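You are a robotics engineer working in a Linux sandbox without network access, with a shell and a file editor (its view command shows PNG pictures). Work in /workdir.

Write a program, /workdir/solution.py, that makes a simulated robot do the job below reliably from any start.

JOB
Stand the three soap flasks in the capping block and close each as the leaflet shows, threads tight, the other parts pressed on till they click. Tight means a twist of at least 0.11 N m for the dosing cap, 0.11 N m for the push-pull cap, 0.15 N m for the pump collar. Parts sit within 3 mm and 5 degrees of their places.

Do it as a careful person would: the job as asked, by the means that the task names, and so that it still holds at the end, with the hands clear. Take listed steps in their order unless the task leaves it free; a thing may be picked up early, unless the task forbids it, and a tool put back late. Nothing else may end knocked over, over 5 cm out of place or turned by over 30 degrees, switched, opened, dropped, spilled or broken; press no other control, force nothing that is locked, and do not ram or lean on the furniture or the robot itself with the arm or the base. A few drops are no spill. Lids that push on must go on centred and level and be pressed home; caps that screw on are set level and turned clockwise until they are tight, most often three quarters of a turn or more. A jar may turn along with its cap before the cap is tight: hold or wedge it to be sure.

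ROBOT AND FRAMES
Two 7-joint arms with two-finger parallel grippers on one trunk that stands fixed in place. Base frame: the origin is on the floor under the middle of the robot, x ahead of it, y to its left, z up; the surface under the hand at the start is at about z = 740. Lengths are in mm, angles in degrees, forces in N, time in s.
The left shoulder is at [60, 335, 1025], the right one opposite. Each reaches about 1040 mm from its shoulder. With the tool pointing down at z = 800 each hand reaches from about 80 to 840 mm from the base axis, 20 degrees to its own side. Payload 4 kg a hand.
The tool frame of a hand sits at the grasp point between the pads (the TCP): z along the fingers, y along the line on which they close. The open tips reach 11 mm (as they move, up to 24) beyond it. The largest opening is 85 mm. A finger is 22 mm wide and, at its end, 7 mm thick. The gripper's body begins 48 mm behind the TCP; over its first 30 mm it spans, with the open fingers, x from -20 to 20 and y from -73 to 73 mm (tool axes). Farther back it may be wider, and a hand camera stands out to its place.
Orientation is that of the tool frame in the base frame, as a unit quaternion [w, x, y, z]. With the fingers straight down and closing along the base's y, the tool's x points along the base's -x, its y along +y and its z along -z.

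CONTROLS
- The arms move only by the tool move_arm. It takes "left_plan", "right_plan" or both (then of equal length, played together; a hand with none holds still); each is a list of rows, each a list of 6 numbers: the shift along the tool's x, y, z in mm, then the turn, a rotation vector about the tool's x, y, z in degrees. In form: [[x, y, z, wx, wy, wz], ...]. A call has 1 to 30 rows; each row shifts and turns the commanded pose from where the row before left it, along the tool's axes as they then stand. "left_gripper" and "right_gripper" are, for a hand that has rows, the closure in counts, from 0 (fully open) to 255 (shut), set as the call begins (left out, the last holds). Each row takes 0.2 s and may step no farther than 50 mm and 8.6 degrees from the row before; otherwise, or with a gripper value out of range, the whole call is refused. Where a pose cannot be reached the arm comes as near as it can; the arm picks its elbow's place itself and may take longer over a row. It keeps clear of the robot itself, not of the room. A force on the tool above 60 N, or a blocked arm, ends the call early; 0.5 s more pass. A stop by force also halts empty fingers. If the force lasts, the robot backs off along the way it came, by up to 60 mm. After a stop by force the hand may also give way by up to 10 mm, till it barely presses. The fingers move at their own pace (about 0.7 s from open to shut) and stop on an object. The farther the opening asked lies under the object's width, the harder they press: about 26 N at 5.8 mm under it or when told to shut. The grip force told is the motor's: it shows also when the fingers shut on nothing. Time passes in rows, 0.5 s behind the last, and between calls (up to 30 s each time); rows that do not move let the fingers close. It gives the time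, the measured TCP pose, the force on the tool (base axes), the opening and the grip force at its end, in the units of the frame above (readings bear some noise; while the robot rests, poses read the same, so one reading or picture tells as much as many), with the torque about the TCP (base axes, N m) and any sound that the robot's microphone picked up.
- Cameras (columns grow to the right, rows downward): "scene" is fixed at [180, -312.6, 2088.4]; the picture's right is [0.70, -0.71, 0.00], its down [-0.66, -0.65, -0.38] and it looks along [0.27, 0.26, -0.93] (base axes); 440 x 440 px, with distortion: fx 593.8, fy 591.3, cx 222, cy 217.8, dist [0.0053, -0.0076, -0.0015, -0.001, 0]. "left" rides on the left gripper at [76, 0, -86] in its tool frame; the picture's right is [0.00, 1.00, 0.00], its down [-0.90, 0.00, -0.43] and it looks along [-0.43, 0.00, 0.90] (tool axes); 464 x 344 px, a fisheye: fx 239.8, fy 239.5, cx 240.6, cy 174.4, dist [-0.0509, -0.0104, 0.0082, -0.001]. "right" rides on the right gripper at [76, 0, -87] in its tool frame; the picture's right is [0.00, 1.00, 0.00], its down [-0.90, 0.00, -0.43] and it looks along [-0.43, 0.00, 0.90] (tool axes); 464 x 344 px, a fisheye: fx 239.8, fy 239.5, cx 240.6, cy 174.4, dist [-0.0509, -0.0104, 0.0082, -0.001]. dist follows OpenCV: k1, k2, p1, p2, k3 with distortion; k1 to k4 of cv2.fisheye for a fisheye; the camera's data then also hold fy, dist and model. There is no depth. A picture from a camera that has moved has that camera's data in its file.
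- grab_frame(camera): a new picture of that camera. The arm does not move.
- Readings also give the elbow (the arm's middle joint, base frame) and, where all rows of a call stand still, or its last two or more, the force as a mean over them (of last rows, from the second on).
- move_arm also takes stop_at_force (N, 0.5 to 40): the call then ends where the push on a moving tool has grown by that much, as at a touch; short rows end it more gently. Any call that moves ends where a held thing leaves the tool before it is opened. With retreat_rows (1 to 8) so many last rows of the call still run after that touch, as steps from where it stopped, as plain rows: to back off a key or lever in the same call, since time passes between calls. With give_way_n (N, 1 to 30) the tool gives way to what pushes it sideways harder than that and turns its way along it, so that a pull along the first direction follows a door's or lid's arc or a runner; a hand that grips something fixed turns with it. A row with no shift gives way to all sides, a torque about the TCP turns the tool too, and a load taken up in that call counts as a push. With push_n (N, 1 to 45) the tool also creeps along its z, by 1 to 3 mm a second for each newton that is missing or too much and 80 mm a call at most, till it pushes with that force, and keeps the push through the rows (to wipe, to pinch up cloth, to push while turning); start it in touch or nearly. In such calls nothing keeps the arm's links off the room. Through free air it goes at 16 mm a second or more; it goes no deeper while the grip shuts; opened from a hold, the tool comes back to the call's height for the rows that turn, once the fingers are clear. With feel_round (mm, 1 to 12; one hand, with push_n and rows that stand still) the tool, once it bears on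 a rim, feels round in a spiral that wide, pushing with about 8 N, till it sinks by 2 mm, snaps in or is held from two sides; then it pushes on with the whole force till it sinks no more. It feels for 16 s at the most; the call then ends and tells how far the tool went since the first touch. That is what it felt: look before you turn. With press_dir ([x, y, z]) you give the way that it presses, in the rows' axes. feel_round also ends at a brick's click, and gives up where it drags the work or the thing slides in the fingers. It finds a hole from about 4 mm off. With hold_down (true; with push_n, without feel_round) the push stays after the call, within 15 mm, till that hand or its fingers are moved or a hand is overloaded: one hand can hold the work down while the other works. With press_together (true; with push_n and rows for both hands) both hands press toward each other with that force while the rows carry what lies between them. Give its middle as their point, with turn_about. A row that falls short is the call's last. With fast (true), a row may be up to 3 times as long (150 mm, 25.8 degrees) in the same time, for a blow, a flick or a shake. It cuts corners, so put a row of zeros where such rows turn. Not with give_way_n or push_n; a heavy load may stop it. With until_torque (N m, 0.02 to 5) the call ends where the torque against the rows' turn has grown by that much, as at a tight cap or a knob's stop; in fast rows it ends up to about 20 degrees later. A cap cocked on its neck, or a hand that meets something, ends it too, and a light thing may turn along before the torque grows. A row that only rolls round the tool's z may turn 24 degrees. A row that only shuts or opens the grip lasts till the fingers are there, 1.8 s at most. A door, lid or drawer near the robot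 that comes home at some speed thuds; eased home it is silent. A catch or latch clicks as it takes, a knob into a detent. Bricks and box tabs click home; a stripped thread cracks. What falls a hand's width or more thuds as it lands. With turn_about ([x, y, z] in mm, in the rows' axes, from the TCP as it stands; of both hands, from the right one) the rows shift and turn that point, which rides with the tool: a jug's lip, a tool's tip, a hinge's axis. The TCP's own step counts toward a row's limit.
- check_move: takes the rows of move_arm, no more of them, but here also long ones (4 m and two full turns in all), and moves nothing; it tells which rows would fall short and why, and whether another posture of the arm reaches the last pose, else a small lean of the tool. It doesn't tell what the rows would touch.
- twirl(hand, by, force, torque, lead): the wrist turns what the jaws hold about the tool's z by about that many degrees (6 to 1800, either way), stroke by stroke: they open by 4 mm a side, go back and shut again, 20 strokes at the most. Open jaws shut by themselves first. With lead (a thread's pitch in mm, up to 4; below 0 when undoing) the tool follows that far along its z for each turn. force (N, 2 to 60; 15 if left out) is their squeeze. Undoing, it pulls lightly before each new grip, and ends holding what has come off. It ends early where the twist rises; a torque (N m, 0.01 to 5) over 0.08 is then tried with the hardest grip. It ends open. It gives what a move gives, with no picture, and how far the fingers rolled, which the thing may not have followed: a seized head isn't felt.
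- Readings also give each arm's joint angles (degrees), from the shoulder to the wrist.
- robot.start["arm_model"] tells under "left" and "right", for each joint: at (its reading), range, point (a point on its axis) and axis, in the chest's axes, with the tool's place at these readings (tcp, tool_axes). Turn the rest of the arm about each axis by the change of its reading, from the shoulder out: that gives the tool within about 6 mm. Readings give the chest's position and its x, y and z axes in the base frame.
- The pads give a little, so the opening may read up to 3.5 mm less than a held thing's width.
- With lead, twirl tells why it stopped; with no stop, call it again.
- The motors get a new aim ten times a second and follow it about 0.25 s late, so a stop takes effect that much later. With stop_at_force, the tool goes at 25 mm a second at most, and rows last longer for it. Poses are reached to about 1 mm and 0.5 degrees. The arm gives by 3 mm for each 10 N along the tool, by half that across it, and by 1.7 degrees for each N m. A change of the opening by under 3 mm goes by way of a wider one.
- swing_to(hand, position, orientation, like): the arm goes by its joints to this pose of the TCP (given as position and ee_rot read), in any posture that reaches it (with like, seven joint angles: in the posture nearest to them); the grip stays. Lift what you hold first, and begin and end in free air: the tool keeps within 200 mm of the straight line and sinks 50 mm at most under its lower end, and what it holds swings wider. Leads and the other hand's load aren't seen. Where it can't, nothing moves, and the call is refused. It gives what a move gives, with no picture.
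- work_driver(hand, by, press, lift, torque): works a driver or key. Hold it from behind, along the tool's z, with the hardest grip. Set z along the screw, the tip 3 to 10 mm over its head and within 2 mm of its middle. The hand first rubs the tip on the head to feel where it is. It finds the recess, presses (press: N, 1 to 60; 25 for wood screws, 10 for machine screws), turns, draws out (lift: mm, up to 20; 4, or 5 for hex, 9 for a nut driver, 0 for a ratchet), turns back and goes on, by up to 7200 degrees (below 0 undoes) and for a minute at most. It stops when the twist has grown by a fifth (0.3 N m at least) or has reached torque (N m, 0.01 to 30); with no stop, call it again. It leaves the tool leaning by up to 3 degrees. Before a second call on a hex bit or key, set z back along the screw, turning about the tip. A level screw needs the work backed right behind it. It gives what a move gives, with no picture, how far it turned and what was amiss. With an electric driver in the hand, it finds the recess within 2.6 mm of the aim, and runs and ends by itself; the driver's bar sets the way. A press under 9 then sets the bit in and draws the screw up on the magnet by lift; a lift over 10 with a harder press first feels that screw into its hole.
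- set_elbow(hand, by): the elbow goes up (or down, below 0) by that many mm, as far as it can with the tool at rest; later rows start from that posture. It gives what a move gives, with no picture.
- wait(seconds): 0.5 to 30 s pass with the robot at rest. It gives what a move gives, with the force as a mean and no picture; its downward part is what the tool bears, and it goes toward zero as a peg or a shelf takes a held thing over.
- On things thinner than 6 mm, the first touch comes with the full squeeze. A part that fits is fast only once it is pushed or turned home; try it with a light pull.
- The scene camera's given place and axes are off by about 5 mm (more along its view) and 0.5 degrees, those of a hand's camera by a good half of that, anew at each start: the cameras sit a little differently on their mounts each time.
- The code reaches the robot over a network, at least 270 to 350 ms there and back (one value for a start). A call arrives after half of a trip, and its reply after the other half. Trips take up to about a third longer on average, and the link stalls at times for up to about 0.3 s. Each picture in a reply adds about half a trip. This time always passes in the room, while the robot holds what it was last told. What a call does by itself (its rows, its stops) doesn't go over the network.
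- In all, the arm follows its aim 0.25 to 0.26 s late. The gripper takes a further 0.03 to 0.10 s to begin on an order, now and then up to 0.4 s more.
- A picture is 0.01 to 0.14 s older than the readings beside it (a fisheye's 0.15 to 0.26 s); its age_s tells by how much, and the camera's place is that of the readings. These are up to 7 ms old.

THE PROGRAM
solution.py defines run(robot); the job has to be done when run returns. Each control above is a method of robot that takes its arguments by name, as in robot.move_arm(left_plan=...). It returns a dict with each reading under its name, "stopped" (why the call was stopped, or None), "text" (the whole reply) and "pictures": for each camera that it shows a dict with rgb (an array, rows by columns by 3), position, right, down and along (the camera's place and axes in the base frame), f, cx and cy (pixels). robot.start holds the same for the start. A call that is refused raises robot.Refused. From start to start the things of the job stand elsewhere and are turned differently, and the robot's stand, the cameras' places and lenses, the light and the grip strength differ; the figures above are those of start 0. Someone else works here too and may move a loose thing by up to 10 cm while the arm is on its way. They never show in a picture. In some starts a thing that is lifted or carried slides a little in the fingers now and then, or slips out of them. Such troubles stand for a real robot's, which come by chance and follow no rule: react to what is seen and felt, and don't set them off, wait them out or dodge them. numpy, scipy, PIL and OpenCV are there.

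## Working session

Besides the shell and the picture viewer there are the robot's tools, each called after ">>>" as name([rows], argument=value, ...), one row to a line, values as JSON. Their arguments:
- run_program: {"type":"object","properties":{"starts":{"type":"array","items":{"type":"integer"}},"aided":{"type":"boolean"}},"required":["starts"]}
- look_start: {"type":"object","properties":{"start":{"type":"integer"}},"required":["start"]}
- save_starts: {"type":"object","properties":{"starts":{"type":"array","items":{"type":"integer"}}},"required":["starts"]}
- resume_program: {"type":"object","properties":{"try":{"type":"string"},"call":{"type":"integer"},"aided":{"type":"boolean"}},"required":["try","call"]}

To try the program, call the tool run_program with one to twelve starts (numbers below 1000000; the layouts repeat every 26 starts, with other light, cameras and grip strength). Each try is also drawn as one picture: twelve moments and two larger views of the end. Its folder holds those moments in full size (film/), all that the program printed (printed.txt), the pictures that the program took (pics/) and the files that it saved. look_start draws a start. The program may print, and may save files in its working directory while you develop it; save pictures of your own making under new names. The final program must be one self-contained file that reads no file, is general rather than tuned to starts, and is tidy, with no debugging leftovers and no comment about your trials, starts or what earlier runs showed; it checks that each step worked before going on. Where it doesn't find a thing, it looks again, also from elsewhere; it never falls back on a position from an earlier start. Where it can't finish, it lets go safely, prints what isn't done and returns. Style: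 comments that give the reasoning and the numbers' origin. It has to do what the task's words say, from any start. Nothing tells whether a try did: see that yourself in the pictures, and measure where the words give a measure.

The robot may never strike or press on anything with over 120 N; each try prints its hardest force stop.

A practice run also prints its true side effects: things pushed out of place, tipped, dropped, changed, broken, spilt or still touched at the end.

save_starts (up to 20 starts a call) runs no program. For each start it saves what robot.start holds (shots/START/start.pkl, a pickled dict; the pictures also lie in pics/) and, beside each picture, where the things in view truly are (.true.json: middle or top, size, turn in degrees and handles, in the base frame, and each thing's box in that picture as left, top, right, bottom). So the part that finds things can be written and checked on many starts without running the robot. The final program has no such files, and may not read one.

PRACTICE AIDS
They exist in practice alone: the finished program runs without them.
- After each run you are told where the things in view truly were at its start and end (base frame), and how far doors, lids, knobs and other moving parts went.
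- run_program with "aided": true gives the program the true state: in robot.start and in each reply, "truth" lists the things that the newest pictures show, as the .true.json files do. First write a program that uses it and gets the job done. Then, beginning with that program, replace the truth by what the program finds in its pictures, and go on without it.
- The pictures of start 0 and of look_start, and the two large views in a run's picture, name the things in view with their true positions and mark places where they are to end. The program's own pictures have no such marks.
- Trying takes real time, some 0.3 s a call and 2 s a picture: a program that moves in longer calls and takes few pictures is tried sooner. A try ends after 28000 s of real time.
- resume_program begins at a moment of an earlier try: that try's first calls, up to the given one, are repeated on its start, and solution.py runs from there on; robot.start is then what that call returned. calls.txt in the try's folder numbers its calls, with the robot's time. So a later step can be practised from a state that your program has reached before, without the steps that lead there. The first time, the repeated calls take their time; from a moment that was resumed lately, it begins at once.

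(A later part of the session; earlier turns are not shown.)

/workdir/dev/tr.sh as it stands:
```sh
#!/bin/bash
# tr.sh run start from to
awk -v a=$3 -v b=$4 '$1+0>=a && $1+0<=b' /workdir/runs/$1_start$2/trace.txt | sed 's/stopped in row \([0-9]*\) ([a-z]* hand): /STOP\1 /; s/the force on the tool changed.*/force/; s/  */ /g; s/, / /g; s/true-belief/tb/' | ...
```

>>> run_program(starts=[0,2,4,5,6,7,8,11,12,15,24,25], aided=true)

```text
start 0: the program ran to its end; ended at 1393 s after 533 calls; force stops 0; side effects: none; picture: runs/036_start0/film.png
truly, at the start (base frame, mm): laundry soap flask middle [619.0, 311.0, 800.0], turned -8.0 degrees; dish soap flask middle [510.0, 414.0, 800.0], turned -93.0 degrees; hand soap flask middle [706.0, 233.0, 800.0], turned -177.0 degrees; pump body middle [701.0, -259.0, 811.0], turned -90.0 degrees; pouring insert middle [708.0, 84.0, 753.0], turned -89.0 degrees; dosing cap middle [800.0, -216.0, 760.0], turned 60.0 degrees; push-pull cap middle [363.0, -44.0, 758.0], turned -80.0 degrees; push-pull nozzle middle [457.0, 15.0, 749.0], turned -148.0 degrees; dust cover middle [471.0, 100.0, 754.0], turned -159.0 degrees; pump collar middle [591.0, -338.0, 749.0], turned 144.0 degrees; pump head middle [559.0, -267.0, 762.0], turned -105.0 degrees; closure board middle [633.0, -197.0, 789.0], turned -90.0 degrees
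truly, at the end (base frame, mm): laundry soap flask middle [611.0, 185.0, 808.0], turned 90.0 degrees; dish soap flask middle [611.0, 100.0, 808.0], turned -90.0 degrees; hand soap flask middle [610.0, 15.0, 808.0], turned 88.0 degrees; pump body middle [610.0, 15.0, 841.0], turned -65.0 degrees; dosing cap middle [611.0, 185.0, 874.0], turned -117.0 degrees; push-pull cap middle [611.0, 100.0, 871.0], turned 123.0 degrees; dust cover middle [611.0, 100.0, 886.0], turned 59.0 degrees; pump collar middle [610.0, 15.0, 864.0], turned -22.0 degrees; pump head middle [600.0, 15.0, 899.0], turned -91.0 degrees; closure board middle [633.0, -197.0, 789.0], turned -90.0 degrees
[38 t128] DROP blue flask [617.7 233.4 814.5]
[40 t131] blue flask: the blue flask slipped out of the fingers
[80 t252] DROP blue flask [454.2 221.7 781. ]
[82 t255] blue flask: the blue flask slid so far that the fingers hold it by another part
[288 t744] DROP dust cover [598.   99.  928.2]
[290 t746] dust cover: the dust cover slipped out of the fingers
[325 t852] dust cover: the fingertips do not feel the dust cover
[365 t950] dust cover: the dust cover slipped out of the fingers
[397 t1045] dust cover: the dust cover is not where it was
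[533 t1392] The three flasks stand in the block and are closed.

start 2: the program ran to its end; ended at 1213 s after 452 calls; force stops 0; side effects: none; picture: runs/036_start2/film.png
truly, at the start (base frame, mm): laundry soap flask middle [758.0, 361.0, 800.0], turned -147.0 degrees; dish soap flask middle [698.0, 189.0, 800.0], turned 116.0 degrees; hand soap flask middle [621.0, 321.0, 800.0], turned -78.0 degrees; pump body middle [701.0, -359.0, 811.0], turned -90.0 degrees; pouring insert middle [491.0, -368.0, 753.0], turned -46.0 degrees; dosing cap middle [699.0, -121.0, 760.0], turned 37.0 degrees; push-pull cap middle [653.0, -484.0, 758.0], turned 162.0 degrees; push-pull nozzle middle [486.0, -297.0, 749.0], turned 99.0 degrees; dust cover middle [466.0, -60.0, 754.0], turned -56.0 degrees; pump collar middle [856.0, -193.0, 749.0], turned 6.0 degrees; pump head middle [606.0, -351.0, 762.0], turned 104.0 degrees; closure board middle [633.0, -297.0, 789.0], turned -90.0 degrees
truly, at the end (base frame, mm): laundry soap flask middle [610.0, 84.0, 808.0], turned -90.0 degrees; dish soap flask middle [610.0, -1.0, 808.0], turned 90.0 degrees; hand soap flask middle [609.0, -85.0, 808.0], turned -90.0 degrees; pump body middle [610.0, -85.0, 841.0], turned -61.0 degrees; dosing cap middle [610.0, 84.0, 874.0], turned 47.0 degrees; push-pull cap middle [610.0, -1.0, 871.0], turned -55.0 degrees; push-pull nozzle middle [610.0, -1.0, 885.0], turned 136.0 degrees; dust cover middle [610.0, -1.0, 886.0], turned 48.0 degrees; pump collar middle [609.0, -85.0, 864.0], turned -129.0 degrees; pump head middle [600.0, -85.0, 899.0], turned -92.0 degrees; closure board middle [633.0, -297.0, 789.0], turned -90.0 degrees
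[32 t102] DROP dosing cap [ 480.8 -139.2  790.6]
[34 t105] blue flask: the dosing cap slipped out of the fingers
[73 t215] DROP dosing cap [ 420.2 -139.5  792.6]
[75 t218] blue flask: the dosing cap slipped out of the fingers
[285 t763] DROP dust cover [596.9  -2.8 928.7]
[287 t766] dust cover: the dust cover slipped out of the fingers
[452 t1213] The three flasks stand in the block and are closed.

start 4: the program ran to its end; ended at 1350 s after 499 calls; force stops 0; side effects: none; picture: runs/036_start4/film.png
truly, at the start (base frame, mm): laundry soap flask middle [691.0, 201.0, 800.0], turned -111.0 degrees; dish soap flask middle [629.0, 404.0, 800.0], turned -145.0 degrees; hand soap flask middle [587.0, 129.0, 800.0], turned 122.0 degrees; pump body middle [794.0, -385.0, 811.0], turned -94.0 degrees; pouring insert middle [616.0, 33.0, 753.0], turned 45.0 degrees; dosing cap middle [796.0, -113.0, 760.0], turned 96.0 degrees; push-pull cap middle [531.0, -295.0, 758.0], turned 177.0 degrees; push-pull nozzle middle [524.0, -23.0, 749.0], turned 117.0 degrees; dust cover middle [753.0, -257.0, 764.0], turned 179.0 degrees; pump collar middle [888.0, -263.0, 749.0], turned -76.0 degrees; pump head middle [682.0, -284.0, 762.0], turned -89.0 degrees; closure board middle [731.0, -318.0, 789.0], turned -94.0 degrees
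truly, at the end (base frame, mm): laundry soap flask middle [709.0, 85.0, 808.0], turned -90.0 degrees; dish soap flask middle [710.0, 1.0, 808.0], turned 89.0 degrees; hand soap flask middle [710.0, -85.0, 808.0], turned 90.0 degrees; pump body middle [710.0, -85.0, 841.0], turned -82.0 degrees; dosing cap middle [709.0, 85.0, 874.0], turned 112.0 degrees; push-pull cap middle [710.0, 1.0, 871.0], turned 52.0 degrees; dust cover middle [710.0, 1.0, 886.0], turned -147.0 degrees; pump collar middle [710.0, -85.0, 864.0], turned 109.0 degrees; pump head middle [700.0, -85.0, 899.0], turned -89.0 degrees
[42 t143] DROP dosing cap [468.3  38.7 782.7]
[44 t146] blue flask: the dosing cap slipped out of the fingers
[84 t279] DROP blue flask [710.5  83.7 806.9]
[86 t282] blue flask: the blue flask slipped out of the fingers
[185 t597] green flask: the hand has run into something
[267 t807] DROP dosing cap [711.1  83.7 919.9]
[269 t810] dosing cap: the dosing cap slipped out of the fingers
[499 t1350] The three flasks stand in the block and are closed.

start 5: the program ran to its end; ended at 1348 s after 472 calls; force stops 0; side effects: none; picture: runs/036_start5/film.png
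truly, at the start (base frame, mm): laundry soap flask middle [672.0, 270.0, 800.0], turned -123.0 degrees; dish soap flask middle [714.0, 442.0, 800.0], turned -149.0 degrees; hand soap flask middle [421.0, 321.0, 800.0], turned -145.0 degrees; pump body middle [746.0, -318.0, 811.0], turned -93.0 degrees; pouring insert middle [579.0, 114.0, 753.0], turned -112.0 degrees; dosing cap middle [587.0, -334.0, 770.0], turned 110.0 degrees; push-pull cap middle [895.0, -388.0, 758.0], turned -26.0 degrees; push-pull nozzle middle [928.0, -202.0, 749.0], turned 176.0 degrees; dust cover middle [583.0, 18.0, 754.0], turned -16.0 degrees; pump collar middle [485.0, -289.0, 749.0], turned -147.0 degrees; pump head middle [638.0, -112.0, 752.0], turned -123.0 degrees; closure board middle [681.0, -253.0, 789.0], turned -93.0 degrees
truly, at the end (base frame, mm): laundry soap flask middle [660.0, 134.0, 808.0], turned 90.0 degrees; dish soap flask middle [661.0, 50.0, 808.0], turned -90.0 degrees; hand soap flask middle [659.0, -36.0, 808.0], turned -90.0 degrees; pump body middle [660.0, -36.0, 841.0], turned -66.0 degrees; dosing cap middle [660.0, 134.0, 874.0], turned -5.0 degrees; push-pull cap middle [661.0, 50.0, 871.0], turned -102.0 degrees; dust cover middle [661.0, 50.0, 886.0], turned 95.0 degrees; pump collar middle [659.0, -36.0, 864.0], turned 85.0 degrees; pump head middle [650.0, -36.0, 899.0], turned -90.0 degrees; closure board middle [682.0, -253.0, 789.0], turned -93.0 degrees
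[39 t152] DROP blue flask [667.9 186.2 813.2]
[41 t155] blue flask: the blue flask slipped out of the fingers
[80 t278] DROP blue flask [540.1 200.9 799.5]
[82 t281] blue flask: the blue flask slipped out of the fingers
[295 t880] DROP dust cover [652.3  46.4 927. ]
[297 t883] dust cover: the dust cover slipped out of the fingers
[472 t1347] The three flasks stand in the block and are closed.

start 6: the program ran to its end; ended at 2823 s after 919 calls; force stops 0; side effects: none; picture: runs/036_start6/film.png
truly, at the start (base frame, mm): laundry soap flask middle [648.0, 391.0, 800.0], turned 21.0 degrees; dish soap flask middle [494.0, 226.0, 800.0], turned -126.0 degrees; hand soap flask middle [565.0, 169.0, 800.0], turned 95.0 degrees; pump body middle [737.0, -248.0, 811.0], turned -94.0 degrees; pouring insert middle [523.0, -231.0, 753.0], turned 113.0 degrees; dosing cap middle [750.0, 28.0, 760.0], turned -128.0 degrees; push-pull cap middle [943.0, -220.0, 758.0], turned -157.0 degrees; dust cover middle [542.0, -21.0, 754.0], turned -54.0 degrees; pump collar middle [536.0, 73.0, 749.0], turned 60.0 degrees; pump head middle [614.0, -253.0, 762.0], turned 118.0 degrees; closure board middle [673.0, -181.0, 789.0], turned -94.0 degrees
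truly, at the end (base frame, mm): laundry soap flask middle [660.0, 186.0, 808.0], turned 90.0 degrees; dish soap flask middle [660.0, 99.0, 808.0], turned -90.0 degrees; hand soap flask middle [661.0, 16.0, 808.0], turned 90.0 degrees; pump body middle [733.0, -255.0, 811.0], turned -95.0 degrees; dosing cap middle [660.0, 186.0, 874.0], turned 151.0 degrees; push-pull cap middle [660.0, 99.0, 871.0], turned 82.0 degrees; push-pull nozzle middle [716.0, -80.0, 748.0], turned 19.0 degrees; dust cover middle [542.0, -21.0, 754.0], turned -54.0 degrees; pump collar middle [536.0, 73.0, 749.0], turned 60.0 degrees; pump head middle [611.0, -259.0, 762.0], turned 117.0 degrees
[32 t100] DROP dosing cap [480.5 -80.6 791. ]
[34 t103] blue flask: the dosing cap slipped out of the fingers
[74 t214] DROP blue flask [660.1 184.8 806.4]
[76 t217] blue flask: the blue flask slipped out of the fingers
[318 t901] DROP nozzle [671.3  88.3 922.8]
[320 t904] nozzle: the nozzle slipped out of the fingers
[359 t1018] nozzle: the fingers closed to 14 mm, which is not the nozzle
[552 t1625] nozzle: the nozzle could not be gripped as it has to be
[739 t2249] nozzle: the nozzle could not be gripped as it has to be
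[917 t2815] nozzle: the nozzle could not be gripped as it has to be
[919 t2822] Not done: nozzle, dust cover, pump, collar, pump head.

start 7: the program ran to its end; ended at 2011 s after 892 calls; force stops 0; side effects: none; picture: runs/036_start7/film.png
truly, at the start (base frame, mm): laundry soap flask middle [670.0, 291.0, 800.0], turned -74.0 degrees; dish soap flask middle [518.0, 162.0, 800.0], turned 177.0 degrees; hand soap flask middle [674.0, 401.0, 800.0], turned 179.0 degrees; pump body middle [751.0, -359.0, 811.0], turned -90.0 degrees; pouring insert middle [702.0, -286.0, 763.0], turned 34.0 degrees; dosing cap middle [837.0, -266.0, 760.0], turned 93.0 degrees; push-pull cap middle [529.0, 47.0, 758.0], turned -120.0 degrees; push-pull nozzle middle [481.0, -322.0, 749.0], turned -137.0 degrees; dust cover middle [849.0, -332.0, 754.0], turned 27.0 degrees; pump collar middle [769.0, -103.0, 749.0], turned -167.0 degrees; pump head middle [513.0, -251.0, 752.0], turned 27.0 degrees; closure board middle [683.0, -297.0, 789.0], turned -90.0 degrees
truly, at the end (base frame, mm): laundry soap flask middle [662.0, 84.0, 808.0], turned -90.0 degrees; dish soap flask middle [661.0, 0.0, 808.0], turned -91.0 degrees; hand soap flask middle [660.0, -84.0, 808.0], turned 89.0 degrees; pump body middle [751.0, -359.0, 811.0], turned -90.0 degrees; pouring insert middle [489.0, 117.0, 753.0], turned 129.0 degrees; dosing cap middle [837.0, -266.0, 760.0], turned 93.0 degrees; push-pull cap middle [529.0, 47.0, 758.0], turned -120.0 degrees; push-pull nozzle middle [481.0, -322.0, 749.0], turned -137.0 degrees; dust cover middle [849.0, -332.0, 754.0], turned 27.0 degrees; pump collar middle [769.0, -103.0, 749.0], turned -167.0 degrees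; pump head middle [513.0, -251.0, 752.0], turned 27.0 degrees; closure board middle [683.0, -297.0, 789.0], turned -90.0 degrees
[40 t126] DROP blue flask [674.4 163.8 814. ]
[42 t129] blue flask: the blue flask slipped out of the fingers
[82 t257] DROP blue flask [462.1 -63.9 786.2]
[84 t260] blue flask: the blue flask slid so far that the fingers hold it by another part
[124 t391] blue flask: the blue flask is not where it was
[195 t603] pink flask: the pink flask slid so far that the fingers hold it by another part
[300 t827] insert: the insert would not go on
[393 t1014] insert: the insert would not go on
[398 t1023] DROP insert [480.2 119.3 837. ]
[400 t1025] insert: the insert slipped out of the fingers
[429 t1098] insert: the insert slipped out of the fingers
[514 t1263] insert: the insert would not go on
[607 t1447] insert: the insert would not go on
[700 t1631] insert: the insert would not go on
[793 t1815] insert: the insert would not go on
[886 t2000] insert: the insert would not go on
[890 t2007] insert: the insert slipped out of the fingers
[892 t2011] Not done: insert, dosing cap, push-pull cap, nozzle, dust cover, pump, collar, pump head.

start 8: the program ran to its end; ended at 1197 s after 466 calls; force stops 0; side effects: none; picture: runs/036_start8/film.png
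truly, at the start (base frame, mm): laundry soap flask middle [550.0, 255.0, 800.0], turned -136.0 degrees; dish soap flask middle [516.0, 489.0, 800.0], turned 129.0 degrees; hand soap flask middle [719.0, 423.0, 800.0], turned 44.0 degrees; pump body middle [751.0, -259.0, 811.0], turned -90.0 degrees; pouring insert middle [634.0, -70.0, 753.0], turned -35.0 degrees; dosing cap middle [572.0, 154.0, 760.0], turned -61.0 degrees; push-pull cap middle [447.0, 126.0, 758.0], turned -118.0 degrees; push-pull nozzle middle [742.0, 104.0, 749.0], turned -49.0 degrees; dust cover middle [662.0, -188.0, 764.0], turned -71.0 degrees; pump collar middle [846.0, -138.0, 749.0], turned 98.0 degrees; pump head middle [520.0, -307.0, 752.0], turned 3.0 degrees; closure board middle [683.0, -197.0, 789.0], turned -90.0 degrees
truly, at the end (base frame, mm): laundry soap flask middle [660.0, 186.0, 808.0], turned -91.0 degrees; dish soap flask middle [660.0, 100.0, 808.0], turned 90.0 degrees; hand soap flask middle [659.0, 16.0, 808.0], turned -90.0 degrees; pump body middle [659.0, 15.0, 841.0], turned -60.0 degrees; dosing cap middle [660.0, 186.0, 874.0], turned 116.0 degrees; push-pull cap middle [660.0, 100.0, 871.0], turned 29.0 degrees; dust cover middle [660.0, 100.0, 886.0], turned -49.0 degrees; pump collar middle [659.0, 16.0, 864.0], turned -64.0 degrees; pump head middle [649.0, 15.0, 899.0], turned -89.0 degrees
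[29 t95] blue flask: the nozzle slid so far that the fingers hold it by another part
[30 t96] blue flask: the nozzle slipped out of the fingers
[73 t221] DROP nozzle [489.5 -20.3 802.6]
[75 t224] blue flask: the nozzle slipped out of the fingers
[115 t336] DROP blue flask [652.8 190.7 808.6]
[117 t338] blue flask: the blue flask slid so far that the fingers hold it by another part
[303 t800] DROP nozzle [641.8  81.6 918.4]
[305 t803] nozzle: the nozzle slipped out of the fingers
[466 t1197] The three flasks stand in the block and are closed.

start 11: the program ran to its end; ended at 1563 s after 594 calls; force stops 0; side effects: none; picture: runs/036_start11/film.png
truly, at the start (base frame, mm): laundry soap flask middle [675.0, 203.0, 800.0], turned -51.0 degrees; dish soap flask middle [522.0, 204.0, 800.0], turned -152.0 degrees; hand soap flask middle [556.0, 378.0, 800.0], turned -71.0 degrees; pump body middle [691.0, -347.0, 811.0], turned -86.0 degrees; pouring insert middle [466.0, -356.0, 753.0], turned -165.0 degrees; dosing cap middle [832.0, -463.0, 760.0], turned -137.0 degrees; push-pull cap middle [444.0, -49.0, 758.0], turned 91.0 degrees; push-pull nozzle middle [424.0, -413.0, 749.0], turned 154.0 degrees; dust cover middle [827.0, -330.0, 754.0], turned 98.0 degrees; pump collar middle [489.0, 9.0, 749.0], turned -64.0 degrees; pump head middle [612.0, -193.0, 762.0], turned -122.0 degrees; closure board middle [619.0, -289.0, 789.0], turned -86.0 degrees
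truly, at the end (base frame, mm): laundry soap flask middle [610.0, 86.0, 808.0], turned -90.0 degrees; dish soap flask middle [611.0, 0.0, 808.0], turned 90.0 degrees; hand soap flask middle [610.0, -85.0, 808.0], turned -90.0 degrees; pump body middle [611.0, -85.0, 841.0], turned -56.0 degrees; dosing cap middle [610.0, 86.0, 874.0], turned 83.0 degrees; push-pull cap middle [611.0, 0.0, 871.0], turned 28.0 degrees; dust cover middle [611.0, 0.0, 886.0], turned 92.0 degrees; pump collar middle [610.0, -85.0, 864.0], turned 93.0 degrees; pump head middle [601.0, -85.0, 899.0], turned -90.0 degrees; closure board middle [619.0, -289.0, 789.0], turned -87.0 degrees
[52 t188] DROP blue flask [637.4 126.3 813.3]
[54 t190] blue flask: the blue flask slipped out of the fingers
[93 t311] DROP green flask [440.3 199.7 773.9]
[95 t314] blue flask: the green flask slid so far that the fingers hold it by another part
[248 t706] blue flask: the blue flask is not where it was
[308 t871] DROP blue flask [460.1  79.3 800.3]
[310 t874] blue flask: the blue flask slid so far that the fingers hold it by another part
[594 t1563] The three flasks stand in the block and are closed.

start 12: the program ran to its end; ended at 911 s after 287 calls; force stops 0; side effects: none; picture: runs/036_start12/film.png
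truly, at the start (base frame, mm): laundry soap flask middle [742.0, 204.0, 800.0], turned 14.0 degrees; dish soap flask middle [539.0, 174.0, 800.0], turned 157.0 degrees; hand soap flask middle [561.0, 60.0, 800.0], turned -44.0 degrees; pump body middle [751.0, -309.0, 811.0], turned -90.0 degrees; pouring insert middle [707.0, -94.0, 753.0], turned 124.0 degrees; dosing cap middle [928.0, -297.0, 760.0], turned 31.0 degrees; push-pull cap middle [631.0, -276.0, 768.0], turned -108.0 degrees; push-pull nozzle middle [557.0, -74.0, 749.0], turned 94.0 degrees; dust cover middle [485.0, -6.0, 754.0], turned -99.0 degrees; pump collar middle [538.0, -320.0, 749.0], turned 45.0 degrees; pump head middle [771.0, -26.0, 752.0], turned -62.0 degrees; closure board middle [683.0, -247.0, 789.0], turned -90.0 degrees
truly, at the end (base frame, mm): laundry soap flask middle [742.0, 204.0, 800.0], turned 14.0 degrees; dish soap flask middle [539.0, 174.0, 800.0], turned 157.0 degrees; hand soap flask middle [561.0, 60.0, 800.0], turned -44.0 degrees; pump body middle [751.0, -309.0, 811.0], turned -90.0 degrees; pouring insert middle [482.0, -101.0, 753.0], turned 124.0 degrees; dosing cap middle [928.0, -297.0, 760.0], turned 31.0 degrees; push-pull cap middle [631.0, -276.0, 768.0], turned -108.0 degrees; push-pull nozzle middle [557.0, -74.0, 749.0], turned 94.0 degrees; dust cover middle [485.0, -6.0, 754.0], turned -99.0 degrees; pump collar middle [538.0, -320.0, 749.0], turned 45.0 degrees; pump head middle [501.0, 116.0, 760.0], turned 15.0 degrees; closure board middle [683.0, -247.0, 789.0], turned -90.0 degrees
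[32 t100] DROP insert [ 480.9 -100.2  789.8]
[34 t103] blue flask: the insert slipped out of the fingers
[66 t192] DROP pump head [481.8 100.2 779.9]
[68 t195] blue flask: the pump head slipped out of the fingers
[147 t461] blue flask: nowhere to be seen: pump head
[209 t644] blue flask: nowhere to be seen: pump head
[285 t900] blue flask: nowhere to be seen: pump head
[287 t911] Not done: blue flask, green flask, pink flask, insert, dosing cap, push-pull cap, nozzle, dust cover, pump, co

start 15: the program ran to its end; ended at 1143 s after 423 calls; force stops 0; side effects: cl cover on the floor; picture: runs/036_start15/film.png
truly, at the start (base frame, mm): laundry soap flask middle [582.0, 410.0, 800.0], turned -25.0 degrees; dish soap flask middle [543.0, 281.0, 800.0], turned 114.0 degrees; hand soap flask middle [691.0, 379.0, 800.0], turned 4.0 degrees; pump body middle [701.0, -259.0, 811.0], turned -90.0 degrees; pouring insert middle [513.0, -308.0, 753.0], turned 29.0 degrees; dosing cap middle [851.0, -96.0, 760.0], turned 97.0 degrees; push-pull cap middle [726.0, -341.0, 758.0], turned 118.0 degrees; push-pull nozzle middle [522.0, 82.0, 749.0], turned -162.0 degrees; dust cover middle [681.0, -8.0, 754.0], turned -157.0 degrees; pump collar middle [471.0, -232.0, 749.0], turned -119.0 degrees; pump head middle [626.0, -359.0, 752.0], turned -31.0 degrees; closure board middle [633.0, -197.0, 789.0], turned -90.0 degrees; closure leaflet middle [867.0, 180.0, 873.0], turned -82.0 degrees
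truly, at the end (base frame, mm): laundry soap flask middle [609.0, 185.0, 808.0], turned -90.0 degrees; dish soap flask middle [610.0, 100.0, 808.0], turned 90.0 degrees; hand soap flask middle [610.0, 15.0, 808.0], turned -93.0 degrees; pump body middle [701.0, -259.0, 811.0], turned -90.0 degrees; dosing cap middle [609.0, 185.0, 874.0], turned -52.0 degrees; push-pull cap middle [610.0, 100.0, 871.0], turned 7.0 degrees; push-pull nozzle middle [610.0, 100.0, 885.0], turned -140.0 degrees; pump collar middle [471.0, -232.0, 749.0], turned -119.0 degrees; pump head middle [626.0, -359.0, 752.0], turned -31.0 degrees; closure board middle [633.0, -197.0, 789.0], turned -90.0 degrees
[32 t100] DROP dust cover [480.1  -0.9 793.5]
[34 t103] blue flask: the dust cover slipped out of the fingers
[73 t216] DROP blue flask [612.  202.2 807.3]
[75 t219] blue flask: the blue flask slid so far that the fingers hold it by another part
[264 t680] DROP dust cover [597.9  87.1 927.4]
[266 t683] dust cover: the dust cover slipped out of the fingers
[319 t846] dust cover: nowhere to be seen: dust cover
[371 t994] dust cover: nowhere to be seen: dust cover
[423 t1142] dust cover: nowhere to be seen: dust cover
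[423 t1142] Not done: dust cover, pump, collar, pump head.

start 24: the program ran to its end; ended at 1464 s after 489 calls; force stops 0; side effects: none; picture: runs/036_start24/film.png
truly, at the start (base frame, mm): laundry soap flask middle [630.0, 270.0, 800.0], turned -51.0 degrees; dish soap flask middle [550.0, 288.0, 800.0], turned 68.0 degrees; hand soap flask middle [755.0, 83.0, 800.0], turned 16.0 degrees; pump body middle [751.0, -319.0, 811.0], turned -90.0 degrees; pouring insert middle [545.0, -346.0, 753.0], turned 110.0 degrees; dosing cap middle [677.0, -159.0, 770.0], turned 58.0 degrees; push-pull cap middle [953.0, -258.0, 758.0], turned -79.0 degrees; push-pull nozzle middle [733.0, -70.0, 749.0], turned -29.0 degrees; dust cover middle [687.0, -428.0, 754.0], turned 113.0 degrees; pump collar middle [490.0, -106.0, 749.0], turned -138.0 degrees; pump head middle [755.0, -168.0, 762.0], turned -25.0 degrees; closure board middle [682.0, -257.0, 789.0], turned -90.0 degrees
truly, at the end (base frame, mm): laundry soap flask middle [661.0, 135.0, 808.0], turned 89.0 degrees; dish soap flask middle [661.0, 51.0, 808.0], turned 90.0 degrees; hand soap flask middle [660.0, -36.0, 808.0], turned -90.0 degrees; pump body middle [751.0, -319.0, 811.0], turned -90.0 degrees; dosing cap middle [661.0, 135.0, 874.0], turned -98.0 degrees; push-pull cap middle [1031.0, -298.0, 753.0], turned -77.0 degrees; push-pull nozzle middle [733.0, -70.0, 749.0], turned -29.0 degrees; dust cover middle [687.0, -428.0, 754.0], turned 113.0 degrees; pump collar middle [490.0, -106.0, 749.0], turned -138.0 degrees; pump head middle [755.0, -168.0, 762.0], turned -25.0 degrees; closure board middle [682.0, -257.0, 789.0], turned -90.0 degrees
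[72 t256] DROP blue flask [653.4 188.3 814.3]
[74 t259] blue flask: the blue flask slipped out of the fingers
[114 t390] DROP blue flask [480.5 160.  776.7]
[116 t393] blue flask: the blue flask slid so far that the fingers hold it by another part
[162 t536] green flask: the green flask slid so far that the fingers hold it by another part
[198 t635] green flask: the green flask slipped out of the fingers
[313 t942] push-pull cap: the push-pull cap slipped out of the fingers
[338 t1014] push-pull cap: the push-pull cap is not where it was
[376 t1121] push-pull cap: the fingertips do not feel the push-pull cap
[427 t1287] push-pull cap: the push-pull cap is not where it was
[457 t1366] push-pull cap: there is no room to touch the push-pull cap
[487 t1451] push-pull cap: there is no room to touch the push-pull cap
[489 t1464] Not done: push-pull cap, nozzle, dust cover, pump, collar, pump head.

start 25: the program ran to its end; ended at 1036 s after 407 calls; force stops 0; side effects: none; picture: runs/036_start25/film.png
truly, at the start (base frame, mm): laundry soap flask middle [701.0, 448.0, 800.0], turned -102.0 degrees; dish soap flask middle [550.0, 280.0, 800.0], turned -102.0 degrees; hand soap flask middle [504.0, 359.0, 800.0], turned -152.0 degrees; pump body middle [793.0, -287.0, 811.0], turned -89.0 degrees; pouring insert middle [717.0, -8.0, 753.0], turned -40.0 degrees; dosing cap middle [719.0, -226.0, 770.0], turned 128.0 degrees; push-pull cap middle [555.0, -40.0, 758.0], turned -50.0 degrees; push-pull nozzle middle [652.0, -90.0, 749.0], turned -55.0 degrees; dust cover middle [563.0, 115.0, 754.0], turned -136.0 degrees; pump collar middle [585.0, -95.0, 749.0], turned -1.0 degrees; pump head middle [505.0, -250.0, 752.0], turned -52.0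 degrees; closure board middle [724.0, -226.0, 789.0], turned -89.0 degrees
truly, at the end (base frame, mm): laundry soap flask middle [660.0, 185.0, 808.0], turned -90.0 degrees; dish soap flask middle [660.0, 100.0, 808.0], turned -90.0 degrees; hand soap flask middle [660.0, 15.0, 808.0], turned 90.0 degrees; pump body middle [660.0, 15.0, 841.0], turned -72.0 degrees; dosing cap middle [660.0, 185.0, 874.0], turned 28.0 degrees; push-pull cap middle [660.0, 100.0, 871.0], turned 141.0 degrees; dust cover middle [660.0, 100.0, 886.0], turned -161.0 degrees; pump collar middle [660.0, 15.0, 864.0], turned -171.0 degrees; pump head middle [650.0, 15.0, 900.0], turned -90.0 degrees
[41 t135] DROP insert [480.3   0.3 789.5]
[43 t137] blue flask: the insert slipped out of the fingers
[73 t224] DROP blue flask [667.6 203.1 807.9]
[75 t226] blue flask: the blue flask slid so far that the fingers hold it by another part
[258 t656] DROP dust cover [650.9  99.9 927.8]
[260 t659] dust cover: the dust cover slipped out of the fingers
[407 t1036] The three flasks stand in the block and are closed.
```

```bash
cd /workdir; cat > dev/ov.sh <<'E'
#!/bin/bash
# ov.sh run start from to
grep -E "PICK|PRINT|LOOK sight|LOOK close" /workdir/runs/$1_start$2/trace.txt | awk -v a=$3 -v b=$4 '$1>=a && $1<=b' | sed 's/  */ /g; s/true-belief/tb/; s/tool \[[^]]*\]//; s/held \[.*//' | awk '/LOOK close/{k=$5$6$7$8$9$10; if(k==last) next; last=k} {print}' | cut -c1-170
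E
chmod +x dev/ov.sh; dev/ov.sh 036 6 316 560; echo; dev/ov.sh 036 7 190 520
```

```text
318 t901 PRINT DROP nozzle [671.3 88.3 922.8]
320 t904 PRINT nozzle: the nozzle slipped out of the fingers
343 t970 LOOK close_ups nozzle tb [ 0.7 0.3 -1.2]  tilt 89 yaw 33.0 foot 736.0
351 t1002 PICK nozzle right lean 15/0 cost 33 open 22 from [756.4 -56. 749.2] tilt 90 to [ 489. -140. 749.2] 
354 t1010 LOOK sight nozzle tb [ 0.7 -0.4 -1.2]  tilt 89 yaw 33.0 foot 736.0
359 t1018 PRINT nozzle: the fingers closed to 14 mm, which is not the nozzle
383 t1085 LOOK close_ups nozzle tb [-0.3 0.5 -1.2]  tilt 89 yaw 33.0 foot 736.0
402 t1154 LOOK close_ups nozzle tb [20.6 0.3 -1.2]  tilt 89 yaw -150.0 foot 736.0
423 t1216 LOOK close_ups nozzle tb [18.6 4.8 -0.2]  tilt 88 yaw -160.0 foot 739.0
443 t1277 LOOK close_ups nozzle tb [ 9.1 1. -1.2]  tilt 89 yaw -164.0 foot 736.0
463 t1340 LOOK close_ups nozzle tb [ 4.5 0.9 -0.2]  tilt 88 yaw 27.0 foot 738.0
483 t1404 LOOK close_ups nozzle tb [ 3.7 -0.6 -1.2]  tilt 89 yaw 21.0 foot 736.0
503 t1466 LOOK close_ups nozzle tb [ 2.7 -1. -1.2]  tilt 89 yaw 21.0 foot 736.0
523 t1530 LOOK close_ups nozzle tb [ 2.8 -1.4 -1.2]  tilt 89 yaw 21.0 foot 736.0
543 t1592 LOOK close_ups nozzle tb [ 2. -0.1 -1.2]  tilt 89 yaw 21.0 foot 736.0
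552 t1625 PRINT nozzle: the nozzle could not be gripped as it has to be

191 t593 LOOK sight pink flask tb [-0.3 -0.5 -0. ]  tilt 0 yaw 179.0 foot 740.0
195 t603 PRINT pink flask: the pink flask slid so far that the fingers hold it by another part
222 t682 PICK pink flask right lean 0/0 cost 9 open 48 from [476. 221.6 740. ] tilt 0 to [660.5 -84.7 748. ] 
225 t694 LOOK sight pink flask tb [0. 0.4 0. ]  tilt 0 yaw 160.0 foot 740.0
236 t721 PICK insert right lean 12/12 cost 14 open 30 from [ 703.2 -286.2 750. ] tilt 0 to [661.5 83.6 859. ] 
240 t728 LOOK sight insert tb [-1.2 0.2 -0. ]  tilt 0 yaw 34.0 foot 750.0
300 t827 PRINT insert: the insert would not go on
330 t907 PICK insert left lean 0/0 cost 11 open 30 from [481.2 120.6 740. ] tilt 0 to [661.5 83.6 859. ] 
333 t918 LOOK sight insert tb [-1.2 -0.6 -0. ]  tilt 0 yaw -2.0 foot 740.0
393 t1014 PRINT insert: the insert would not go on
398 t1023 PRINT DROP insert [480.2 119.3 837. ]
400 t1025 PRINT insert: the insert slipped out of the fingers
422 t1080 PICK insert left lean 12/12 cost 11 open 30 from [479.7 119.4 740. ] tilt 0 to [661.5 83.6 859. ] 
425 t1092 LOOK sight insert tb [-1.7 -0.4 -0. ]  tilt 0 yaw 5.0 foot 740.0
429 t1098 PRINT insert: the insert slipped out of the fingers
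451 t1153 PICK insert left lean 0/0 cost 12 open 30 from [484.3 119.4 740. ] tilt 0 to [661.5 83.6 859. ] 
454 t1165 LOOK sight insert tb [-1.3 -0.4 -0. ]  tilt 0 yaw 19.0 foot 740.0
514 t1263 PRINT insert: the insert would not go on
```

```bash
cd /workdir; dev/tr.sh 036 7 334 356 150; echo; grep -E "PRINT" runs/036_start7/trace.txt | head -5;  grep -B12 -m1 "MOUNT green" runs/036_start7/trace.txt | sed 's/  */ /g; s/stopped in.*/STOP/' | cut -c1-150; echo; dev/tr.sh 036 6 351 401 150 | grep -v "close_ups\|overview"
```

```text
334 t919 . sw l take_hold<pick 0 [481.0 121.2 800.1] e [0.4 0.5 0.1] F [-0.2 0.7 0.1] Tz 0.01 w 29.4 0.1 
335 t921 . mo l take_hold<pick 6 [480.1 120.7 777.3] e [-0.5 -0. 0.3] F [0.9 0.6 -0.1] Tz 0.0 w 29.4 0.0 
336 t923 . mo l set_opening<grip 1 [481.1 120.6 777.5] e [ 0.5 -0.1 0.5] F [0.1 -0.3 1.3] Tz 0.0 w 15.5 22.8 
337 t924 . mo l rise<pick 2 [480.9 120.9 814.9] e [ 0.3 0.2 -0.1] F [-0.7 0.5 0.2] Tz 0.0 w 15.5 22.9 
338 t926 . sw l travel<set_on 0 [481.0 120.8 940.4] e [ 0.1 -0.1 0.4] F [-0.2 -0.4 -0.3] Tz -0.01 w 15.5 22.9 
339 t930 . sw l travel<set_on 0 [661.0 84.1 935.2] e [ 0. 0.5 -0.1] F [-0.3 -0.2 0.0] Tz -0.02 w 15.5 22.6 
340 t931 . sw l set_on<mount 0 [660.8 83.7 917.8] e [-0.2 0.1 0.5] F [-0.1 0.2 -0.1] Tz -0.01 w 15.5 22.6 
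341 t933 . mo l bear_down<set_on 14 [661.1 84.1 905.7] e [ 0.1 0.5 15.9] F [0.2 -0.1 0.6] Tz -0.04 w 15.5 22.5 STOP9 force
342 t935 . mo l bear_down<set_on 8 [661.4 84.0 905.7] e [ 0.3 -0.1 15.4] F [0.4 0.2 0.8] Tz -0.02 w 15.5 23.0 STOP3 force
343 t936 . mo l rise<caught 1 [661.0 84.1 914.3] e [-0.4 0.1 0.6] F [-0.3 0.4 0.0] Tz 0.02 w 15.5 23.1 
344 t938 . wa l weigh<caught 0 [660.8 84.2 913.8] e [-0.6 0.2 0.1] F [-0.5 -0.3 -0.6] Tz 0.01 w 15.5 22.6 
345 t939 . mo l rise<set_on 1 [660.7 84.0 917.6] e [-0.7 0. 0.9] F [0.4 1.2 -0.1] Tz 0.02 w 15.5 23.0 
346 t940 . sw l set_on<mount 0 [662.3 83.7 917.1] e [-0.3 0.1 -0.2] F [0.4 0.1 0.0] Tz 0.0 w 15.5 22.9 
347 t942 . mo l bear_down<set_on 14 [662.3 83.8 905.7] e [-0.3 0.2 15.2] F [-0.1 -0.7 1.2] Tz 0.0 w 15.5 22.5 STOP8 force
348 t944 . mo l bear_down<set_on 8 [662.5 83.7 905.7] e [ 0.2 -0.1 15.4] F [-0.6 -0.5 1.0] Tz 0.02 w 15.5 23.1 STOP3 force
349 t945 . mo l rise<caught 1 [662.8 83.3 912.9] e [ 0.3 -0.4 -0.8] F [0.0 0.0 -1.0] Tz 0.04 w 15.5 22.6 
350 t947 . wa l weigh<caught 0 [662.7 83.3 913.0] e [ 0.2 -0.4 -0.7] F [-0.6 -0.6 -0.2] Tz 0.04 w 15.5 22.3 
351 t948 . mo l rise<set_on 1 [662.5 83.5 917.8] e [ 0. -0.2 -0.3] F [0.3 -1.9 0.2] Tz -0.01 w 15.5 23.1 
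352 t949 . sw l set_on<mount 0 [661.1 85.1 917.3] e [ 0.1 -0.1 0. ] F [-0.3 0.7 0.0] Tz 0.0 w 15.5 22.8 
353 t952 . mo l bear_down<set_on 14 [661.0 85.0 905.7] e [ 0. -0.2 15.4] F [0.2 -0.2 1.7] Tz -0.04 w 15.5 22.7 STOP8 force
354 t953 . mo l bear_down<set_on 8 [661.1 84.9 905.7] e [ 0.1 -0.1 15.4] F [0.8 -0.6 1.4] Tz 0.01 w 15.5 22.8 STOP3 force
355 t954 . mo l rise<caught 1 [661.1 85.0 913.9] e [0. 0.1 0.2] F [-0.5 0.0 0.7] Tz -0.01 w 15.5 22.3 
356 t956 . wa l weigh<caught 0 [661.0 85.0 913.5] e [-0.1 0.1 -0.2] F [0.2 0.1 -0.3] Tz -0.01 w 15.5 23.0 

40 t126 PRINT DROP blue flask [674.4 163.8 814. ]
42 t129 PRINT blue flask: the blue flask slipped out of the fingers
82 t257 PRINT DROP blue flask [462.1 -63.9 786.2]
84 t260 PRINT blue flask: the blue flask slid so far that the fingers hold it by another part
124 t391 PRINT blue flask: the blue flask is not where it was
165 t526 . sw l set_on<mount 0 [661.2, 83.4, 882.5] e [ 0.1 -0.2 -0.8] F [-0.2, -0.7, -2.6] Tz -0.04 w 35.5 21.8 
166 t533 . mo l bear_down<set_on 30 [661.5, 83.5, 830.9] e [ 0.4 -0.1 7.8] F [0.1, 0.0, 0.6] Tz -0.01 w 35.5 22.2 STOP
167 t535 . mo l set_opening<release 1 [661.6, 83.5, 831.0] e [0.1 0. 0.1] F [0.1, -0.7, -0.3] Tz 0.0 w 48.5 0.1 
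168 t536 . mo l rise<let_go 5 [661.0, 84.4, 915.7] e [-0.5 0.9 -0.9] F [0.0, -0.4, -0.1] Tz 0.01 w 48.5 0.1 
169 t536 LOOK confirm blue flask true-belief [-0.5 0.4 0. ] tool [-0.4 0.5 -0. ] tilt 180 yaw -90.0 foot 748.0
169 t536 TRACK blue flask None None
170 t539 . mo l set_opening<travel 1 [661.0, 84.3, 915.6] e [-0.5 0.8 -1. ] F [0.2, -0.8, -0.3] Tz 0.01 w 85.5 0.1 
171 t543 . sw l travel<close_ups 0 [630.9, 100.9, 1014.0] e [-0.1 -0.3 0.1] F [0.1, 0.1, -0.2] Tz 0.0 w 85.5 0.1 
172 t543 LOOK close_ups blue flask true-belief [-0.5 0.4 0. ] tool [-0.6 -0.1 -0.1] tilt 180 yaw -90.0 foot 748.0
173 t549 . sw l travel<close_ups 0 [541.0, 83.6, 979.0] e [ 0.2 -0. 0.5] F [-1.0, -0.2, -0.3] Tz 0.02 w 85.5 0.1 
174 t549 LOOK close_ups blue flask true-belief [-0.5 0.4 0. ] tool [ 0.4 0.4 -0.3] tilt 180 yaw -90.0 foot 748.0
174 t549 TRACK blue flask match 0.50 False
174 t549 == MOUNT green flask

351 t1002 == MOUNT nozzle
351 t1002 PICK nozzle right lean 15/0 cost 33 open 22 from [756.4 -56. 749.2] tilt 90 to [ 489. -140. 749.2] held [-7. 0. 24.]
352 t1005 . mo r set_opening<travel 1 [716.6 -76.4 853.6] e [ 0.2 -0.1 -0.1] F [0.5 0.0 0.2] Tz 0.01 w 22.8 0.0 
353 t1010 . sw r travel<sight 0 [755.4 -65.7 805.6] e [ 0.4 -0.4 -0. ] F [-0.8 0.2 0.7] Tz 0.0 w 22.8 0.0 
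354 t1010 LOOK sight nozzle tb [ 0.7 -0.4 -1.2] tool [ 0.7 -0.1 1.3] tilt 89 yaw 33.0 foot 736.0
354 t1010 TRACK nozzle match 0.83 False
355 t1012 . sw r take_hold<pick 0 [754.4 -64.9 790.5] e [-0.5 0.5 -0.1] F [1.2 -0.1 0.5] Tz -0.03 w 22.8 0.0 
356 t1013 . mo r take_hold<pick 5 [755.1 -64.9 772.8] e [0.2 0.5 0.4] F [0.3 -0.1 -0.5] Tz -0.02 w 22.8 0.1 
357 t1015 . mo r set_opening<grip 1 [755.2 -64.7 774.2] e [0.3 0.7 1.8] F [-0.1 0.6 2.8] Tz 0.01 w 13.5 43.0 
358 t1016 . mo r set_opening<release 1 [755.6 -65.1 772.6] e [0.7 0.3 0.2] F [-0.6 -0.3 -0.8] Tz 0.02 w 26.4 0.1 
359 t1018 . mo r rise<grip 4 [754.2 -66.2 832.4] e [-0.7 -0.8 0. ] F [1.4 0.0 -0.1] Tz -0.04 w 26.4 0.1 
359 t1018 PRINT nozzle: the fingers closed to 14 mm which is not the nozzle
360 t1019 . mo r rise<free_hands 2 [753.8 -65.5 862.9] e [-1.1 -0.1 0.5] F [-0.3 0.5 -0.1] Tz -0.01 w 26.4 0.0 
361 t1022 . sw r park<search 0 [399.4 -349.3 1069.5] e [-0.6 0.7 -0.5] F [-0.4 -0.6 -0.4] Tz -0.01 w 26.4 0.0 
381 t1079 TRACK dust cover match 0.65 ('err' array([-1.1 2.8 0. ]))
381 t1079 TRACK pump match 0.83 ('err' array([-1.1 0.2 -0. ]))
381 t1079 TRACK collar match 0.64 ('err' array([ 2.4 0.6 -0. ]))
381 t1079 TRACK pump head match 0.94 ('err' array([-0.7 0.5 -0.5]))
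387 t1105 . sw l park<travel 0 [400.1 450.2 1069.9] e [ 0.1 0.2 -0.1] F [0.1 0.2 0.1] Tz 0.03 w 85.3 0.0 
391 t1123 == MOUNT nozzle
392 t1129 . mo r set_opening<travel 1 [717.9 -76.4 853.8] e [0.5 0.1 0.1] F [0.1 0.4 -0.4] Tz 0.01 w 0.2 33.1 
393 t1131 . sw r travel<fingertips_on 0 [765.2 -62.7 807.8] e [ 0.2 0.5 -0.4] F [-1.0 -0.2 -1.0] Tz 0.0 w 0.2 33.4 
394 t1132 . sw r fingertips_on<drag 0 [764.8 -62.4 798.5] e [-0.2 0.8 0.3] F [0.3 0.2 -0.1] Tz -0.02 w 0.2 33.2 
395 t1135 . mo r bear_down<fingertips_on 12 [764.9 -63.6 781.6] e [-0.1 -0.4 5.4] F [-0.1 -0.5 1.3] Tz 0.02 w 0.2 33.4 STOP12 force
396 t1142 . mo r drag<make_room 27 [729.4 -72.9 777.9] e [ 3.1 1.1 -3.7] F [0.2 -0.2 4.9] Tz -0.05 w 0.2 32.3 
397 t1143 . mo r rise<drag 3 [727.1 -73.0 819.2] e [-2.3 -0.1 -3.7] F [-0.2 0.2 0.1] Tz -0.01 w 0.2 32.8 
398 t1144 . mo r rise<travel 2 [728.1 -73.6 850.2] e [-1.3 -0.7 -2.7] F [0.7 -0.4 -0.1] Tz -0.02 w 0.2 33.4 
399 t1146 . mo r set_opening<travel 1 [728.4 -73.0 849.5] e [-1. -0.1 -3.4] F [-0.7 -0.5 0.6] Tz -0.01 w 85.3 0.0 
```

```bash
cd /workdir; ls; ls dev runs | head -150; wc -l src/*.py
```

```text
dev
pics
runs
shots
solution.py
src
start0
dev:
a.png
a16.png
a17.png
b.png
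base.py
build.sh
cal1.py
cam.py
chk.py
data.py
dims.py
e.py
e7.py
e8.py
ev1.py
ev2.py
ev3.py
ev4.py
ev5.py
ev6.py
ev7.py
ev8.py
ev9.py
exp.py
lay.py
looks.py
mock.py
model.py
mont.py
mounts.pkl
o.py
ov.sh
pl.sh
prof
rp.py
run1.py
run2.py
run3.py
scene0.png
scene1.png
scene2.png
scenes.pkl
show.py
src_021
st1.py
st2.py
sub.py
t1.py
t2.py
t3.py
t4.py
t5.py
t6.py
t7.py
tail.py
tr.sh
truth.pkl
v1.py
v2.py
v3.py
vis.py
wt.py
x1.py
x2.py
x3.py
x4.py
x5.py
x6.py
x7.py
x8.py
x9.py

runs:
003_start1
004_start3
005_start3
006_start3
007_start7
008_start7
009_start0
010_start0
011_start0
012_start0
013_start0
014_start0
015_start0
016_start0
017_start0
018_start0
018_start1
018_start2
018_start3
019_start10
019_start11
019_start12
019_start13
019_start14
019_start4
019_start5
019_start6
019_start7
019_start8
019_start9
020_start15
020_start16
020_start17
020_start18
020_start19
020_start20
020_start21
020_start22
020_start23
020_start24
020_start25
021_start0
021_start11
021_start12
021_start15
021_start16
021_start19
021_start2
021_start4
021_start5
021_start6
021_start7
021_start8
022_start3
022_start9
023_start0
023_start11
023_start2
023_start5
024_start0
024_start5
025_start0
025_start11
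025_start12
025_start15
025_start2
025_start5
026_start0
026_start11
026_start12
026_start15
026_start2
026_start5
027_start1
027_start10
027_start13
    64 src/a_head.py
   152 src/b_things.py
   334 src/c_vision.py
   341 src/d_scene.py
   234 src/e_arm.py
   381 src/f_plan.py
   542 src/g_job.py
  2048 total
```

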